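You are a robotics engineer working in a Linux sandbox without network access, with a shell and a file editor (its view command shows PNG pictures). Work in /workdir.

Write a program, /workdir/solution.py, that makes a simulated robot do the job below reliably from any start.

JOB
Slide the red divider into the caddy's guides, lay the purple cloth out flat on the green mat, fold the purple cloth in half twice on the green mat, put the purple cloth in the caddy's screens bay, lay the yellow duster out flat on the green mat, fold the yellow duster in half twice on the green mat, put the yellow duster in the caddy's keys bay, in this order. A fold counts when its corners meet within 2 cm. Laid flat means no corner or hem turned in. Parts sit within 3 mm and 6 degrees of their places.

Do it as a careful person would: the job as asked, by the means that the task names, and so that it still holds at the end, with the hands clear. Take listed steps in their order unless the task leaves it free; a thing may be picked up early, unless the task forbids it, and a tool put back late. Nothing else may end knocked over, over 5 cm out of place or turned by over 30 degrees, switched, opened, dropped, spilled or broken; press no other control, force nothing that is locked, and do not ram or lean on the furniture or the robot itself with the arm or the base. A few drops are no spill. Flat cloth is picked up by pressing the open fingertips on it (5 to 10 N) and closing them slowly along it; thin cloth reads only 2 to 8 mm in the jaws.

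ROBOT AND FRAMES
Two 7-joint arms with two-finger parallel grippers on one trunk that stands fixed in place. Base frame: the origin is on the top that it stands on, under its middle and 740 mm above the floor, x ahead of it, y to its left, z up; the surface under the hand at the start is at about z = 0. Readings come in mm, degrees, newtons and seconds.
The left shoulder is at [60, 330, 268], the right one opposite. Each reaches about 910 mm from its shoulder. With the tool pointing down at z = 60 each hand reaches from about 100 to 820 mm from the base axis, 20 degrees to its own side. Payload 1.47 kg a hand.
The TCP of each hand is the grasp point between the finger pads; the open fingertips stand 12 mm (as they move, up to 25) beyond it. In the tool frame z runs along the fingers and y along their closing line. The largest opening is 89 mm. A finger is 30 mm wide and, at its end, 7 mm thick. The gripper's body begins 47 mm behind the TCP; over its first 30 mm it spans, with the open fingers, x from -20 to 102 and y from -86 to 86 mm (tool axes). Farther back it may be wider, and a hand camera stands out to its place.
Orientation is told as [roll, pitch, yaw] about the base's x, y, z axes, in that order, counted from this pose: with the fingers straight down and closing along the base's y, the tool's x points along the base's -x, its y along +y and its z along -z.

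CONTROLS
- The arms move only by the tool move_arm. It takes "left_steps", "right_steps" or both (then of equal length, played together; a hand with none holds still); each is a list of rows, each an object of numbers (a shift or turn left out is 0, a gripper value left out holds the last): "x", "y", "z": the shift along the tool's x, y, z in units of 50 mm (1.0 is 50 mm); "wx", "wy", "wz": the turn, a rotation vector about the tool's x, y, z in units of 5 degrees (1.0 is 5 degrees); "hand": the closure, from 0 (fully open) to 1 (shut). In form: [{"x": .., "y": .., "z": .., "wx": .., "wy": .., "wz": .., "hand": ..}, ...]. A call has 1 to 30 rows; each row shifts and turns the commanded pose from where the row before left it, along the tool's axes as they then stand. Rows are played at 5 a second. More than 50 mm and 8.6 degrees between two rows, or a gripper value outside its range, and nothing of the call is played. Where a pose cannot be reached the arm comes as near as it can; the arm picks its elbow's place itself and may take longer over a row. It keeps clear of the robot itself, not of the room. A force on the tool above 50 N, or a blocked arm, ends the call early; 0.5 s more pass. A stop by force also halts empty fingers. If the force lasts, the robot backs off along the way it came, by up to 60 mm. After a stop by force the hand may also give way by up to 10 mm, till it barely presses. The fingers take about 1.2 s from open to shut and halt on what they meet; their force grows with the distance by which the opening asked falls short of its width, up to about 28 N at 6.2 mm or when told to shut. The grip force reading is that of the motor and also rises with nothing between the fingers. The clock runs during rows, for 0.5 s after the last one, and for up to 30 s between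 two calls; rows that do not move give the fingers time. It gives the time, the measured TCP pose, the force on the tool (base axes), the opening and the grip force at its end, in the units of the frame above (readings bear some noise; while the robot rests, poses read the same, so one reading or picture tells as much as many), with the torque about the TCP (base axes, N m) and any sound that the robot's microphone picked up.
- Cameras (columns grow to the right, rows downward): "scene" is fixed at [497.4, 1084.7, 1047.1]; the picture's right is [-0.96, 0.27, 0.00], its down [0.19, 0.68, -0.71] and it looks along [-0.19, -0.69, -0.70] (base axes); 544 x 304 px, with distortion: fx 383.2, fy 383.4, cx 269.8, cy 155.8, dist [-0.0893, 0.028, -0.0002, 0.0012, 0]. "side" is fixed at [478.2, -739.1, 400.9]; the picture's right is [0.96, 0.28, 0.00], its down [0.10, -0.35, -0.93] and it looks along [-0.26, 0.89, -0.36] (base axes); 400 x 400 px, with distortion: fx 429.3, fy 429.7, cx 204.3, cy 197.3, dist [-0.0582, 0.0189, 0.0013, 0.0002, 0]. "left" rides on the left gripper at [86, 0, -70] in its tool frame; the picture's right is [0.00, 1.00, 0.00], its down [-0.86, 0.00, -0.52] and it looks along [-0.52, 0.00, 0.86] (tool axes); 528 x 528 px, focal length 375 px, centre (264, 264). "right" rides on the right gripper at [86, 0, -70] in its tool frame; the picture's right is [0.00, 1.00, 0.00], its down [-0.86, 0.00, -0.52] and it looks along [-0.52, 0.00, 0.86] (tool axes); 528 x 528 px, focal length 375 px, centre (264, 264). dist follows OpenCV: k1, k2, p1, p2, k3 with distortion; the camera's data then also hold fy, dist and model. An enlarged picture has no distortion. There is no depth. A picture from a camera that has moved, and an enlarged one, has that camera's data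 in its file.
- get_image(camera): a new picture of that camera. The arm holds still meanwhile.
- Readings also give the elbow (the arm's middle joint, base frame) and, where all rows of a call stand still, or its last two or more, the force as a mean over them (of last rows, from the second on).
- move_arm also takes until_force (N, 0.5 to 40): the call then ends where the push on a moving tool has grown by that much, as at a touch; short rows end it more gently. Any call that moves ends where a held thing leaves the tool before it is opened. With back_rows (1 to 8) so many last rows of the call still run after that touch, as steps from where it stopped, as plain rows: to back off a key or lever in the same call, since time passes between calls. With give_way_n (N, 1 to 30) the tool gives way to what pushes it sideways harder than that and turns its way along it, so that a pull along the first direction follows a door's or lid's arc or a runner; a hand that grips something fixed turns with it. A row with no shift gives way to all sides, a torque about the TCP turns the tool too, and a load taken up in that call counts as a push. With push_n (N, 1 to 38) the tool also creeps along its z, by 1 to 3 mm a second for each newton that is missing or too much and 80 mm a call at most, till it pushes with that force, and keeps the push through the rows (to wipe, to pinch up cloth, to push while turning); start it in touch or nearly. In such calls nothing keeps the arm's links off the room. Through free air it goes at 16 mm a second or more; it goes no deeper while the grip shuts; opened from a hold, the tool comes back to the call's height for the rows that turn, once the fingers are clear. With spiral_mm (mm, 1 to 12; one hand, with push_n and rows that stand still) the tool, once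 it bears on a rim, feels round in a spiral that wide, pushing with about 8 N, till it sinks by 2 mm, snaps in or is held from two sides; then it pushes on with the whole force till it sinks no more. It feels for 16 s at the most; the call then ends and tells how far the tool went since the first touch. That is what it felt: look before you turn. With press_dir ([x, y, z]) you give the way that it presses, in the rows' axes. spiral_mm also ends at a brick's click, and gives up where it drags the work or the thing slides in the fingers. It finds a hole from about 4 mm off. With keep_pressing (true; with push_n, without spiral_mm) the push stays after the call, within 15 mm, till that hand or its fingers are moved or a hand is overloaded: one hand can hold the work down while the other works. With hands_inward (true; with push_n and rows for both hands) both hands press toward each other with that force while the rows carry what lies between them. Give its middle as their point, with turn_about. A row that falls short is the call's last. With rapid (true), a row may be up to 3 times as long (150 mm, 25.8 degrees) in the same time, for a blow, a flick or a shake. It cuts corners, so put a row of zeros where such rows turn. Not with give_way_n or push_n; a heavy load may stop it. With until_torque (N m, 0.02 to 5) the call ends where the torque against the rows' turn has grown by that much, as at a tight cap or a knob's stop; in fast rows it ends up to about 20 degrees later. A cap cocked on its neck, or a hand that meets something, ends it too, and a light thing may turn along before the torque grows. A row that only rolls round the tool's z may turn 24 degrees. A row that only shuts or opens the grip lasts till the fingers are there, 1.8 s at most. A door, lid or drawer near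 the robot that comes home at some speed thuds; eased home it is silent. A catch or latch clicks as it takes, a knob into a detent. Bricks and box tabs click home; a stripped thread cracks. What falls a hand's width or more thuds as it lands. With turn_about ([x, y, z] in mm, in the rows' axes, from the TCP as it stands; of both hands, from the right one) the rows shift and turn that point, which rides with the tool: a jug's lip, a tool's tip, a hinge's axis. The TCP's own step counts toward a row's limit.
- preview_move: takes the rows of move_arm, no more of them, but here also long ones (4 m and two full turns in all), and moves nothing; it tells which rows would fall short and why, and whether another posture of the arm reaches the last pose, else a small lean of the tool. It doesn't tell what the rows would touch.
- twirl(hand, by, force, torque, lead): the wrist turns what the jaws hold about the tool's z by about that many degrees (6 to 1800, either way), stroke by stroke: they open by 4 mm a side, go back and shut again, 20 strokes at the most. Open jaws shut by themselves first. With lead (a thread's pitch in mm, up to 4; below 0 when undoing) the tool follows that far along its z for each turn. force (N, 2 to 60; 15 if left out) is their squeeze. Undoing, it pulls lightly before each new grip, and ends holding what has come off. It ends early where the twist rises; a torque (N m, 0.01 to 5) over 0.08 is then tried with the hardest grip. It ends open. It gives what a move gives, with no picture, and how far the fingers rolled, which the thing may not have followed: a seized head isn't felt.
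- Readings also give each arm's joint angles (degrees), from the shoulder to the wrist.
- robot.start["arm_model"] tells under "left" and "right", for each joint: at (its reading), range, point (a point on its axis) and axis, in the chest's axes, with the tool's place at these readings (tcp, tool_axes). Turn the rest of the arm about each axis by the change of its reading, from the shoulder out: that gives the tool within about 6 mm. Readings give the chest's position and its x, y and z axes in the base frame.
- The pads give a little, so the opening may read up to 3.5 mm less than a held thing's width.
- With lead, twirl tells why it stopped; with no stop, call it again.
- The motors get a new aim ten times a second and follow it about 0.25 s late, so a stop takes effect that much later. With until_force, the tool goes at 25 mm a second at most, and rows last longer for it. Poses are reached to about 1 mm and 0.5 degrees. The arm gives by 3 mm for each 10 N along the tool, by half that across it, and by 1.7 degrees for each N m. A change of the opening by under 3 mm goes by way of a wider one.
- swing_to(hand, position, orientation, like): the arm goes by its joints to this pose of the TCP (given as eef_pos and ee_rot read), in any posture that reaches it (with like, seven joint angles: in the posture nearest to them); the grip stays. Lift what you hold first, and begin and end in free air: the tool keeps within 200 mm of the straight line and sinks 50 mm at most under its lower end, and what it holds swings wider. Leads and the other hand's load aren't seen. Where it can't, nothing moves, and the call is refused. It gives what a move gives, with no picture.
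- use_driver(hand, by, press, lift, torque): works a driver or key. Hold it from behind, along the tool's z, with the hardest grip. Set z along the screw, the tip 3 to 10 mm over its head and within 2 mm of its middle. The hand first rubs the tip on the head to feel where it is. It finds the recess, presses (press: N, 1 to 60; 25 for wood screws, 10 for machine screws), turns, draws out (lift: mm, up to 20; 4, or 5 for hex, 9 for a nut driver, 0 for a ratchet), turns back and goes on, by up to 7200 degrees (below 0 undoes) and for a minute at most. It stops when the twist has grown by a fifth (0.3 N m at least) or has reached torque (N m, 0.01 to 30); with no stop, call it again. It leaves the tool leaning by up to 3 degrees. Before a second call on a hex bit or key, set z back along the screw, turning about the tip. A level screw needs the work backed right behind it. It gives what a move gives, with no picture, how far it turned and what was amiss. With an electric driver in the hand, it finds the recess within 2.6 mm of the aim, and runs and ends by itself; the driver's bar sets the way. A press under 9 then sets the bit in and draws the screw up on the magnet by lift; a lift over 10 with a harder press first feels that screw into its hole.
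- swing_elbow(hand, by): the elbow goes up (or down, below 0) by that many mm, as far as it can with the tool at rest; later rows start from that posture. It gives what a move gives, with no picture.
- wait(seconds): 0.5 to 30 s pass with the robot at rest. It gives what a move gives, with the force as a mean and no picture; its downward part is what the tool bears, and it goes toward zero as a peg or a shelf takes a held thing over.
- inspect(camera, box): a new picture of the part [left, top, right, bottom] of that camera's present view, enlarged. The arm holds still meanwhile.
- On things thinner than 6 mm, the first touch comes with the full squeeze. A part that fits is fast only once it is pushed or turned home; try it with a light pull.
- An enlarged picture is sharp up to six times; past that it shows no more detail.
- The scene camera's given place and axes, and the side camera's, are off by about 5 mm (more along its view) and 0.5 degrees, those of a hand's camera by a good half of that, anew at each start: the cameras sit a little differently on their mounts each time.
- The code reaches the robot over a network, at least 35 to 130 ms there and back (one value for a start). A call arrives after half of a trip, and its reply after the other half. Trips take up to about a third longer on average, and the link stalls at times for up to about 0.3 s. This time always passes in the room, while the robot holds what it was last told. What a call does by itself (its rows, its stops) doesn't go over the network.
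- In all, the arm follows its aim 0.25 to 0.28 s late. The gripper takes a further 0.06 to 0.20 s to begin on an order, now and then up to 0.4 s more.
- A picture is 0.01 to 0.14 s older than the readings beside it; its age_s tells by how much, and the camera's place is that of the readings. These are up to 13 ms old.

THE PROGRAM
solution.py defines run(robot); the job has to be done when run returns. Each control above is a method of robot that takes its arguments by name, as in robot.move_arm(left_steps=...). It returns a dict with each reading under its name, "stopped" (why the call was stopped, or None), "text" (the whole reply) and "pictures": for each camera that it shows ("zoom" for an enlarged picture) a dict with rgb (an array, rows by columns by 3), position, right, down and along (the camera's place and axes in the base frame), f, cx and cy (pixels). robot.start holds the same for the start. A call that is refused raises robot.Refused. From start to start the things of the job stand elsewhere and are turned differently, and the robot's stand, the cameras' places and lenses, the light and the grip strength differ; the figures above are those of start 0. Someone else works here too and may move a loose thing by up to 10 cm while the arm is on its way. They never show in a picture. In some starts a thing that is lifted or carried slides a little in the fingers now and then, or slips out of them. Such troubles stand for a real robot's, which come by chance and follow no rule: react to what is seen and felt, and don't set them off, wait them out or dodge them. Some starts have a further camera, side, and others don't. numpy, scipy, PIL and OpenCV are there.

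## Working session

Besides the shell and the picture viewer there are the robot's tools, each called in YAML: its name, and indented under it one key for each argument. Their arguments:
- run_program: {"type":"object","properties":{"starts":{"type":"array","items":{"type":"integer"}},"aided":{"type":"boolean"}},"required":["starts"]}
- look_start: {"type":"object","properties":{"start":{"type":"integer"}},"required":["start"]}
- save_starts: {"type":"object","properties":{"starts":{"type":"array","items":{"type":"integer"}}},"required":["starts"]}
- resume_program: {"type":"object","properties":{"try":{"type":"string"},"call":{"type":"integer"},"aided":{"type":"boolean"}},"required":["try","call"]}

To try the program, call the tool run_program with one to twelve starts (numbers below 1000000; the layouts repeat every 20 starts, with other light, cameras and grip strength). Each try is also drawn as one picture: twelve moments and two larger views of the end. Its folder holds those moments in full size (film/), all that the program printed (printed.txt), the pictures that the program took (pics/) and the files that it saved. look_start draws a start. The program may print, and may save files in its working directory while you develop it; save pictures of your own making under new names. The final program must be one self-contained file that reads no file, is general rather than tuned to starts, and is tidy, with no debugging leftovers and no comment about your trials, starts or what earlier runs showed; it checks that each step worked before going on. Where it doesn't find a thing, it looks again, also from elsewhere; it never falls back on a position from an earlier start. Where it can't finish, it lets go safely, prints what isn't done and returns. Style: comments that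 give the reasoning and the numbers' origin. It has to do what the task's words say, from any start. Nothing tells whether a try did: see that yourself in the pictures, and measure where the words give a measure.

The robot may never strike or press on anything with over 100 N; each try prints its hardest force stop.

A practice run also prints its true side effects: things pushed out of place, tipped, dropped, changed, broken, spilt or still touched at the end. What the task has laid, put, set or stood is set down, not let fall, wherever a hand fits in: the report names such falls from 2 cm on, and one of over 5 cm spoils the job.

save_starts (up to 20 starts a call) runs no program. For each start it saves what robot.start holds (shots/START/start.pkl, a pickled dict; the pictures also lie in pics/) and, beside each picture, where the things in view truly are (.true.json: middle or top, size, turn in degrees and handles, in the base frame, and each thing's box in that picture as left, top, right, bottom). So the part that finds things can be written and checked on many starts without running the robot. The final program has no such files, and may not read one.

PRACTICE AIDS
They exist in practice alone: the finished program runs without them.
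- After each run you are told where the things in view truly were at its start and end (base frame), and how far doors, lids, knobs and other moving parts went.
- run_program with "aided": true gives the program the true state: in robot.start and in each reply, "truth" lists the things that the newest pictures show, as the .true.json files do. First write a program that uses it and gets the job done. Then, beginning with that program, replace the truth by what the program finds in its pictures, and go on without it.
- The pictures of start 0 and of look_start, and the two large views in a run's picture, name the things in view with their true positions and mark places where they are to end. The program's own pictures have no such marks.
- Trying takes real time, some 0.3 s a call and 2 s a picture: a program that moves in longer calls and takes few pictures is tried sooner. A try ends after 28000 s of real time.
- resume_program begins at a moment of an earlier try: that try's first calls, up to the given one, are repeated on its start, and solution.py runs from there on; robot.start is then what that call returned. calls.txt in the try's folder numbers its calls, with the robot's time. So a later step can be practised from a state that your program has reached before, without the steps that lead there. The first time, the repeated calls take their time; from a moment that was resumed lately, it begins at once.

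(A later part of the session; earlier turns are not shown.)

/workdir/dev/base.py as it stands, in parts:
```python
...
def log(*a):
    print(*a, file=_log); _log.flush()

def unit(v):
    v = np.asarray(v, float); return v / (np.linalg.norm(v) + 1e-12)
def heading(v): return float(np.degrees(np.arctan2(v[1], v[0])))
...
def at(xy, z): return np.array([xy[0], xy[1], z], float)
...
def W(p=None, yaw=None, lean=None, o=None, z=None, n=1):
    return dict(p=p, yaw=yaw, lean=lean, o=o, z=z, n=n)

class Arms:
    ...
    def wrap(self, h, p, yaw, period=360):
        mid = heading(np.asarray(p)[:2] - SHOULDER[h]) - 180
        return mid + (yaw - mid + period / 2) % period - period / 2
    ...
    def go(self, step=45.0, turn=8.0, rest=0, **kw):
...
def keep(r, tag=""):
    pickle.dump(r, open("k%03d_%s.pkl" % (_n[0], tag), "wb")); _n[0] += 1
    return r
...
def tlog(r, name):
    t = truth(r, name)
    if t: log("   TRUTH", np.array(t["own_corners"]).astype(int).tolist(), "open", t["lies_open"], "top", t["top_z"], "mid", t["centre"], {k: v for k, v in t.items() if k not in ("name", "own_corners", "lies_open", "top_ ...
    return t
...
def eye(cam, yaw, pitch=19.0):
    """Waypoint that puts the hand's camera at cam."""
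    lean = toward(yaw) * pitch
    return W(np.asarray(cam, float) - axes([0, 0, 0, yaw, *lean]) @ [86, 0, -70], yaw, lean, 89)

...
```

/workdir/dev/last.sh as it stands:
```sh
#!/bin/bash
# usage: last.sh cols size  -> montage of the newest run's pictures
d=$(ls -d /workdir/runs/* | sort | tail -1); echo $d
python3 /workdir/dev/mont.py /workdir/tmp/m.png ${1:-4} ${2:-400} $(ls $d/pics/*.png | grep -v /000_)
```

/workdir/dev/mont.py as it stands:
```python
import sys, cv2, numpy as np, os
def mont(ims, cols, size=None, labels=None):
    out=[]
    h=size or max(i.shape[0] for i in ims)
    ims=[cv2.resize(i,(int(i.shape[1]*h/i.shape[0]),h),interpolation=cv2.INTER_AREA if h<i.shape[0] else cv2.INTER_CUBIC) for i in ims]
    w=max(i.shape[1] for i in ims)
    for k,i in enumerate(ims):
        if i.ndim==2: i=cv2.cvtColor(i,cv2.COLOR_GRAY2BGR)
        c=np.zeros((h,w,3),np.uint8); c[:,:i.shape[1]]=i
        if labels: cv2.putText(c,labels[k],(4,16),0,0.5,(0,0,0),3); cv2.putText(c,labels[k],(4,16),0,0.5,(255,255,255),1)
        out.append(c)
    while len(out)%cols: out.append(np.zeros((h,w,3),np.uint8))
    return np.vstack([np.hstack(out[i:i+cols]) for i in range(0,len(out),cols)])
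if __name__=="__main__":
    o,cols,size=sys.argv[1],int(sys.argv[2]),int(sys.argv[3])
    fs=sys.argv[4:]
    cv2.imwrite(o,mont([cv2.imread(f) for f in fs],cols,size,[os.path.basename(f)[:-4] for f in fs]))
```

View /workdir/tmp/m.png

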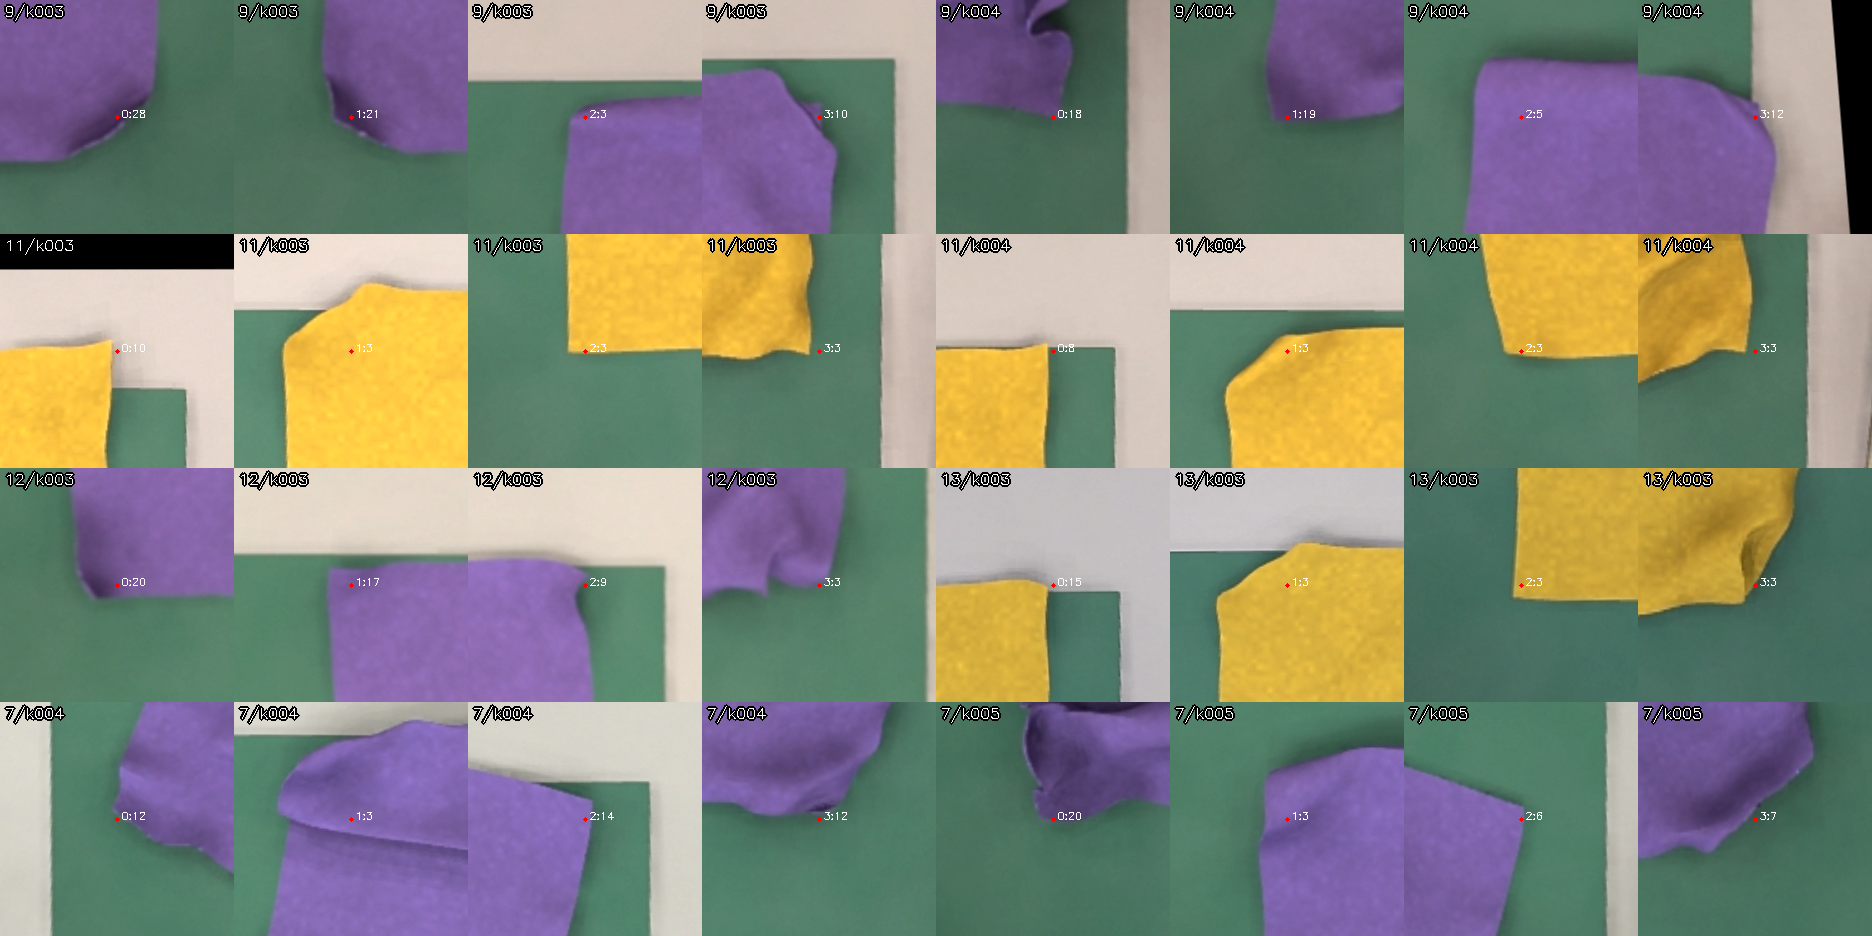

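```bash
cd /workdir && cat > dev/e6.py <<'EOF'
def close_look(A, N):
    A.go(left=eye([355,180,400], -180), rest=2)
    r = A.robot.inspect(camera="left", box=[84,0,444,360]); keep([r], "top")
    return np.array(tlog(r, N)["own_corners"])
def run(robot):
    A = Arms(robot); N="yellow duster"
    A.go(left=W([300,300,300]))
    for i in range(5):
        r=robot.get_image(camera="left"); log(r["t"], r.get("left_eef_pos"), list(r.keys()) if i==0 else ""); time.sleep(.1)
    A.go(left=W()); A.go(left=W()); A.go(left=W())
    C = close_look(A, N); mid = C[:,:2].mean(0)
    # iron corner 0
    def swipe(h, c, z, a=55, b=-12):
        n = unit(mid - c[:2]); yaw = A.wrap(h, c, heading(n) + 90, 180)
        A.go(**{h: [W(at(c[:2] + n * a, 70), yaw, (0,0), 10), W(z=z+6, n=2), W(z=z, n=2)]}, rest=1)
        A.go(**{h: W(c[:2] + n * b)}, step=10)
        A.go(**{h: W(z=70)})
    swipe("left", C[0], 30)
    # roll out corner 1
    c = C[1]; n = unit(mid - c[:2]); yaw = A.wrap("left", c, heading(n) + 90, 180)
    A.go(left=[W(at(c[:2] - n * 16, 70), yaw, (0,0), 4), W(z=37, n=2), W(z=32, n=2)], rest=1)
    robot.get_image(camera="left")
    A.go(left=W(n=3), push_n=1.5)
    for k in range(3):
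        A.go(left=W(A.q["left"][:2] + n * 15, n=3), push_n=1.5)
        tlog(robot.get_image(camera="left"), N)
    A.go(left=W(z=70))
    close_look(A, N)
    A.go(left=[W(at(c[:2] + n * 35, 70), yaw, (0,0), 4), W(z=37, n=2), W(z=31, n=2)], rest=1)
    A.go(left=W(n=3), push_n=1.5)
    A.go(left=W(A.q["left"][:2] - n * 45, n=6), push_n=1.5)
    A.go(left=W(z=70))
    swipe("left", C[3], 30)
    close_look(A, N)
EOF
cat dev/base.py dev/e6.py > solution.py
```

```text
(no output)
```

resume_program:
  try: "006_start13"
  call: 57
  aided: true

```text
start 13: the program crashed; ended at 96 s after 2 calls; force stops 0; side effects: none; picture: runs/007_start13/film.png
truly, at the start (base frame, mm): red divider middle [232.0, -31.0, 34.0], turned 3.0 degrees; purple cloth middle [249.0, 497.0, 20.0], its own corners [[263.0, 506.0, 1.0], [242.0, 410.0, 1.0], [243.0, 420.0, 2.0], [193.0, 580.0, 1.0]], 21% lying open; green mat top [320.0, 190.0, 2.0], turned 90.0 degrees; caddy's screens bay top [240.0, -165.0, 4.0], turned -90.0 degrees; yellow duster middle [456.0, 494.0, 20.0], its own corners [[497.0, 484.0, 1.0], [463.0, 382.0, 1.0], [393.0, 466.0, 38.0], [493.0, 584.0, 1.0]], 28% lying open; caddy's keys bay top [420.0, -165.0, 4.0], turned -90.0 degrees; cleaning caddy middle [330.0, -165.0, 23.0], turned -90.0 degrees; divider stand middle [232.0, -31.0, 11.0], turned 3.0 degrees
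truly, at the end (base frame, mm): red divider middle [232.0, -31.0, 34.0], turned 3.0 degrees; purple cloth middle [249.0, 497.0, 20.0], its own corners [[263.0, 506.0, 1.0], [242.0, 410.0, 1.0], [243.0, 420.0, 2.0], [193.0, 580.0, 1.0]], 21% lying open; green mat top [320.0, 190.0, 2.0], turned 90.0 degrees; caddy's screens bay top [240.0, -165.0, 4.0], turned -90.0 degrees; yellow duster middle [367.0, 177.0, 4.0], its own corners [[488.0, 50.0, 15.0], [472.0, 281.0, 3.0], [243.0, 307.0, 3.0], [245.0, 77.0, 3.0]], 96% lying open; caddy's keys bay top [420.0, -165.0, 4.0], turned -90.0 degrees; cleaning caddy middle [330.0, -165.0, 23.0], turned -90.0 degrees; divider stand middle [232.0, -31.0, 11.0], turned 3.0 degrees; lead plug middle [260.0, -408.0, 7.0], turned 0.0 degrees; lead plug middle [296.0, -428.0, 7.0], turned 0.0 degrees; lead plug middle [188.0, -398.0, 7.0], turned 0.0 degrees; lead plug middle [224.0, -448.0, 7.0], turned 0.0 degrees; lead plug middle [152.0, -458.0, 7.0], turned 0.0 degrees
Traceback (most recent call last):
  File "solution.py", line 182, in run
    r=robot.get_image(camera="left"); log(r["t"], r.get("left_eef_pos"), list(r.keys()) if i==0 else ""); time.sleep(.1)
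                                          ~^^^^^
KeyError: 't'
```

```bash
cd /workdir; dev/last.sh 4 450; d=$(ls -d runs/* | tail -1); cat $d/log.txt | cut -c1-400; python3 dev/mont.py tmp/m.png 4 450 $(ls $d/pics/*png | tail -7)
```

```text
/workdir/runs/007_start13
move 4 t=95.4 real=1.0 l [ 299.9  299.3  299.7 -179.3  -18.9   -0.8] e[-0.1 -0.7 -0.3] F[0.1, -1.1, -0.6] o88.9 
```

View /workdir/tmp/m.png

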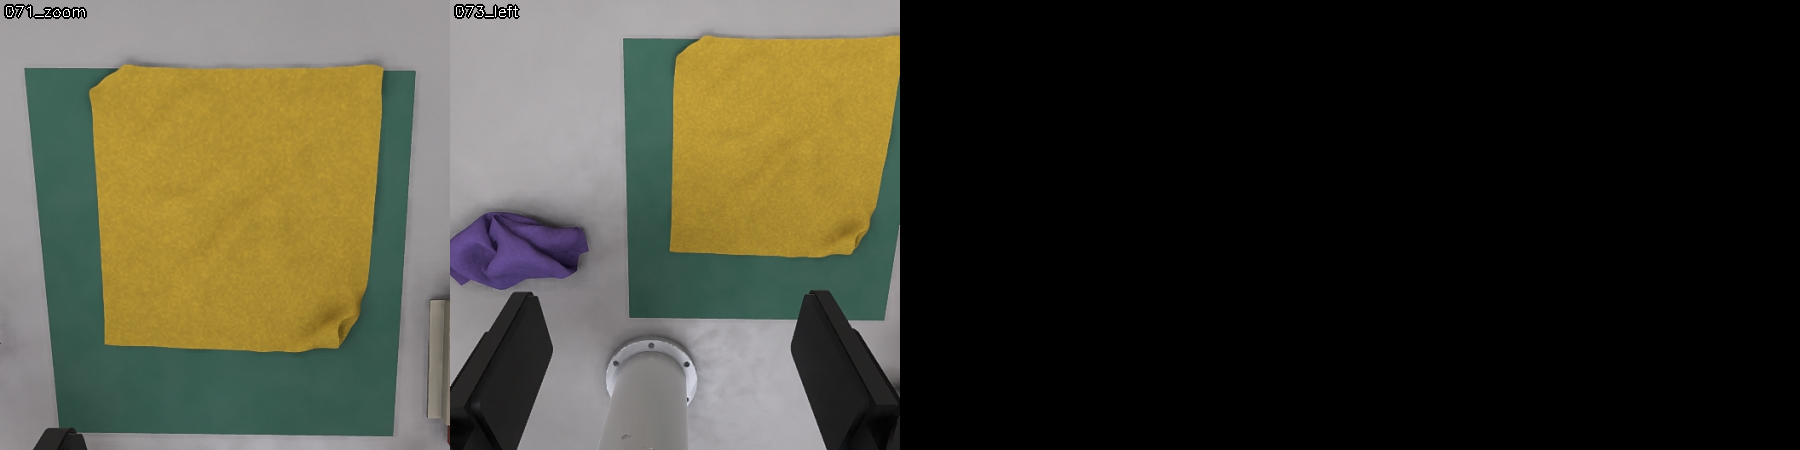

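```bash
cd /workdir && sed -i 's/log(r\["t"\], r.get("left_eef_pos"), list(r.keys()) if i==0 else "")/log(pic_of(r)["position"])/' dev/e6.py && sed -i 's/A.go(left=W(\[300,300,300\]))/A.go(left=W([420,300,200]))/' dev/e6.py && cat dev/base.py dev/e6.py > solution.py
```

```text
(no output)
```

resume_program:
  try: "006_start13"
  call: 57
  aided: true

```text
start 13: the program ran to its end; ended at 135 s after 35 calls; force stops 0; side effects: none; picture: runs/008_start13/film.png
truly, at the start (base frame, mm): red divider middle [232.0, -31.0, 34.0], turned 3.0 degrees; purple cloth middle [249.0, 497.0, 20.0], its own corners [[263.0, 506.0, 1.0], [242.0, 410.0, 1.0], [243.0, 420.0, 2.0], [193.0, 580.0, 1.0]], 21% lying open; green mat top [320.0, 190.0, 2.0], turned 90.0 degrees; caddy's screens bay top [240.0, -165.0, 4.0], turned -90.0 degrees; yellow duster middle [456.0, 494.0, 20.0], its own corners [[497.0, 484.0, 1.0], [463.0, 382.0, 1.0], [393.0, 466.0, 38.0], [493.0, 584.0, 1.0]], 28% lying open; caddy's keys bay top [420.0, -165.0, 4.0], turned -90.0 degrees; cleaning caddy middle [330.0, -165.0, 23.0], turned -90.0 degrees; divider stand middle [232.0, -31.0, 11.0], turned 3.0 degrees
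truly, at the end (base frame, mm): red divider middle [232.0, -31.0, 34.0], turned 3.0 degrees; purple cloth middle [249.0, 497.0, 20.0], its own corners [[263.0, 506.0, 1.0], [242.0, 410.0, 1.0], [243.0, 420.0, 2.0], [193.0, 580.0, 1.0]], 21% lying open; green mat top [320.0, 190.0, 2.0], turned 90.0 degrees; caddy's screens bay top [240.0, -165.0, 4.0], turned -90.0 degrees; yellow duster middle [342.0, 154.0, 3.0], its own corners [[461.0, 22.0, 10.0], [448.0, 250.0, 3.0], [225.0, 289.0, 3.0], [211.0, 39.0, 11.0]], 97% lying open; caddy's keys bay top [420.0, -165.0, 4.0], turned -90.0 degrees; cleaning caddy middle [330.0, -165.0, 23.0], turned -90.0 degrees; divider stand middle [232.0, -31.0, 11.0], turned 3.0 degrees; lead plug middle [260.0, -408.0, 7.0], turned 0.0 degrees; lead plug middle [296.0, -428.0, 7.0], turned 0.0 degrees; lead plug middle [188.0, -398.0, 7.0], turned 0.0 degrees; lead plug middle [224.0, -448.0, 7.0], turned 0.0 degrees; lead plug middle [152.0, -458.0, 7.0], turned 0.0 degrees
```

```bash
cd /workdir; d=$(ls -d runs/* | tail -1); cat $d/log.txt | cut -c1-300; python3 dev/mont.py tmp/m.png 4 450 $(ls $d/pics/*png | tail -7)
```

```text
move 6 t=95.8 real=1.3 l [ 419.9  299.9  200.  -179.4  -18.8   -0.9] e[-0.1 -0.1  0. ] F[-1.3, -0.2, -1.2] o88.9 
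[478.2 300.1 294. ]
[478.  300.1 293.7]
[478.  300.2 293.7]
[478.  300.1 293.7]
[478.  300.1 293.8]
move 1 t=97.5 real=0.8 l [ 419.9  299.9  199.9 -179.4  -18.9   -0.9] e[-0.1 -0.1 -0.1] F[0.38, -0.05, 0.19] o88.9 
move 1 t=98.3 real=0.5 l [ 419.9  299.9  199.9 -179.4  -18.9   -0.9] e[-0.1 -0.1 -0.1] F[-0.13, -0.19, -0.13] o88.9 
move 1 t=99.2 real=0.5 l [ 419.9  299.9  199.9 -179.4  -18.9   -0.9] e[-0.1 -0.1 -0.1] F[0.19, 0.53, -0.31] o88.9 
move 7 t=101.2 real=1.4 l [ 297.2  181.   306.7 -180.2  -18.9   -0.1] e[0.7 1.  0.9] F[-0.76, -0.07, 0.5] o88.9 
   TRUTH [[488, 50, 15], [472, 281, 3], [243, 307, 3], [245, 77, 3]] open 0.96 top 18.0 mid [367.0, 177.0, 4.0] {}
move 12 t=104.3 real=3.6 l [ 450.3   90.6   30.5 -135.6   -0.2    0.1] e[0.8 1.3 0.5] F[-0.7, -0.2, 0.7] o8.8 
move 7 t=106.4 real=4.0 l [ 497.    42.9   29.9 -135.6   -0.1    0. ] e[ 0.6  1.5 -0.1] F[0.1, -1.1, -0.2] o8.8 
move 1 t=107.2 real=1.7 l [ 496.3   41.7   70.1 -135.6   -0.3    0.1] e[-0.1  0.3  0.1] F[-1.0, 0.5, 0.0] o8.8 
move 17 t=111.2 real=3.4 l [ 483.4  293.2   32.6 -226.8   -0.1    0.1] e[-0.3  1.3  0.6] F[0.3, -0.5, 0.1] o4.1 
move 3 t=112.6 real=1.7 l [ 483.8  293.1   31.1 -226.8   -0.1    0.1] e[ 0.1  1.2 -0.9] F[0.14, -0.24, 0.07] o4.1 
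move 3 t=113.8 real=2.5 l [ 473.   282.8   29.4 -226.8   -0.1    0.1] e[ 0.3  1.1 -1.7] F[0.2, 0.1, 0.0] o4.1 
   TRUTH [[491, 49, 9], [465, 269, 3], [243, 307, 3], [245, 77, 3]] open 0.94 top 18.0 mid [366.0, 177.0, 4.0] {}
move 3 t=115.1 real=2.5 l [ 462.1  273.    28.5 -226.8   -0.1    0.1] e[ 0.4  1.5 -0.9] F[0.6, 0.4, 2.0] o4.1 
   TRUTH [[491, 49, 9], [462, 267, 2], [243, 307, 3], [245, 77, 3]] open 0.93 top 18.0 mid [366.0, 176.0, 4.0] {}
move 3 t=116.4 real=2.8 l [ 450.6  262.3   28.8 -226.8   -0.1    0.1] e[-0.2  1.   0.3] F[1.5, 0.2, 2.4] o4.1 
   TRUTH [[491, 49, 9], [452, 257, 2], [243, 307, 3], [245, 77, 3]] open 0.91 top 18.0 mid [365.0, 176.0, 4.0] {}
move 1 t=117.3 real=1.7 l [ 449.9  262.2   68.9 -226.8   -0.1    0.1] e[-0.9  0.9 -1.1] F[0.3, 0.5, -0.2] o4.1 
move 9 t=119.7 real=1.5 l [ 296.6  181.1  305.2 -179.7  -18.9   -0.2] e[ 0.1  1.1 -0.6] F[-0.62, 0.06, -0.02] o89.0 
   TRUTH [[491, 49, 9], [453, 256, 4], [243, 307, 3], [245, 77, 3]] open 0.92 top 18.0 mid [366.0, 176.0, 4.0] {}
move 12 t=122.9 real=4.0 l [ 446.7  258.4   29.9 -226.9    0.     0. ] e[ 0.3  1.2 -1.1] F[0.1, -1.0, 0.0] o3.3 
move 3 t=124.1 real=3.4 l [ 447.   258.2   28.7 -226.9   -0.1    0.1] e[ 0.6  1.  -2.3] F[-0.17, -0.08, 0.61] o3.3 
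move 6 t=125.9 real=5.4 l [ 479.3  288.5   28.8 -226.9    0.1    0.1] e[-0.   0.7  0.1] F[-1.3, -0.9, 1.2] o3.1 
move 1 t=126.7 real=2.2 l [ 479.5  288.2   69.2 -226.9   -0.1    0. ] e[ 0.2  0.4 -0.8] F[-0.3, -0.4, 0.2] o3.2 
move 11 t=129.5 real=4.1 l [ 286.2  113.4   29.2 -228.9   -0.1    0.1] e[-0.3  0.3 -0.8] F[0.2, -1.4, -0.4] o10.1 
move 7 t=131.5 real=4.4 l [ 236.1   69.9   29.7 -228.9   -0.1    0. ] e[ 0.2  0.8 -0.3] F[0.8, -0.9, 0.6] o10.1 
move 1 t=132.3 real=1.8 l [ 234.9   69.7   68.1 -228.9   -0.2    0.2] e[-1.   0.6 -1.9] F[0.3, -0.6, -0.2] o10.1 
move 9 t=134.7 real=1.5 l [ 296.2  180.   305.1 -179.8  -18.9    0.2] e[-0.3  0.  -0.7] F[-0.76, 0.61, -0.07] o88.4 
   TRUTH [[461, 22, 10], [448, 250, 3], [225, 289, 3], [211, 39, 11]] open 0.97 top 12.0 mid [342.0, 154.0, 3.0] {}
```

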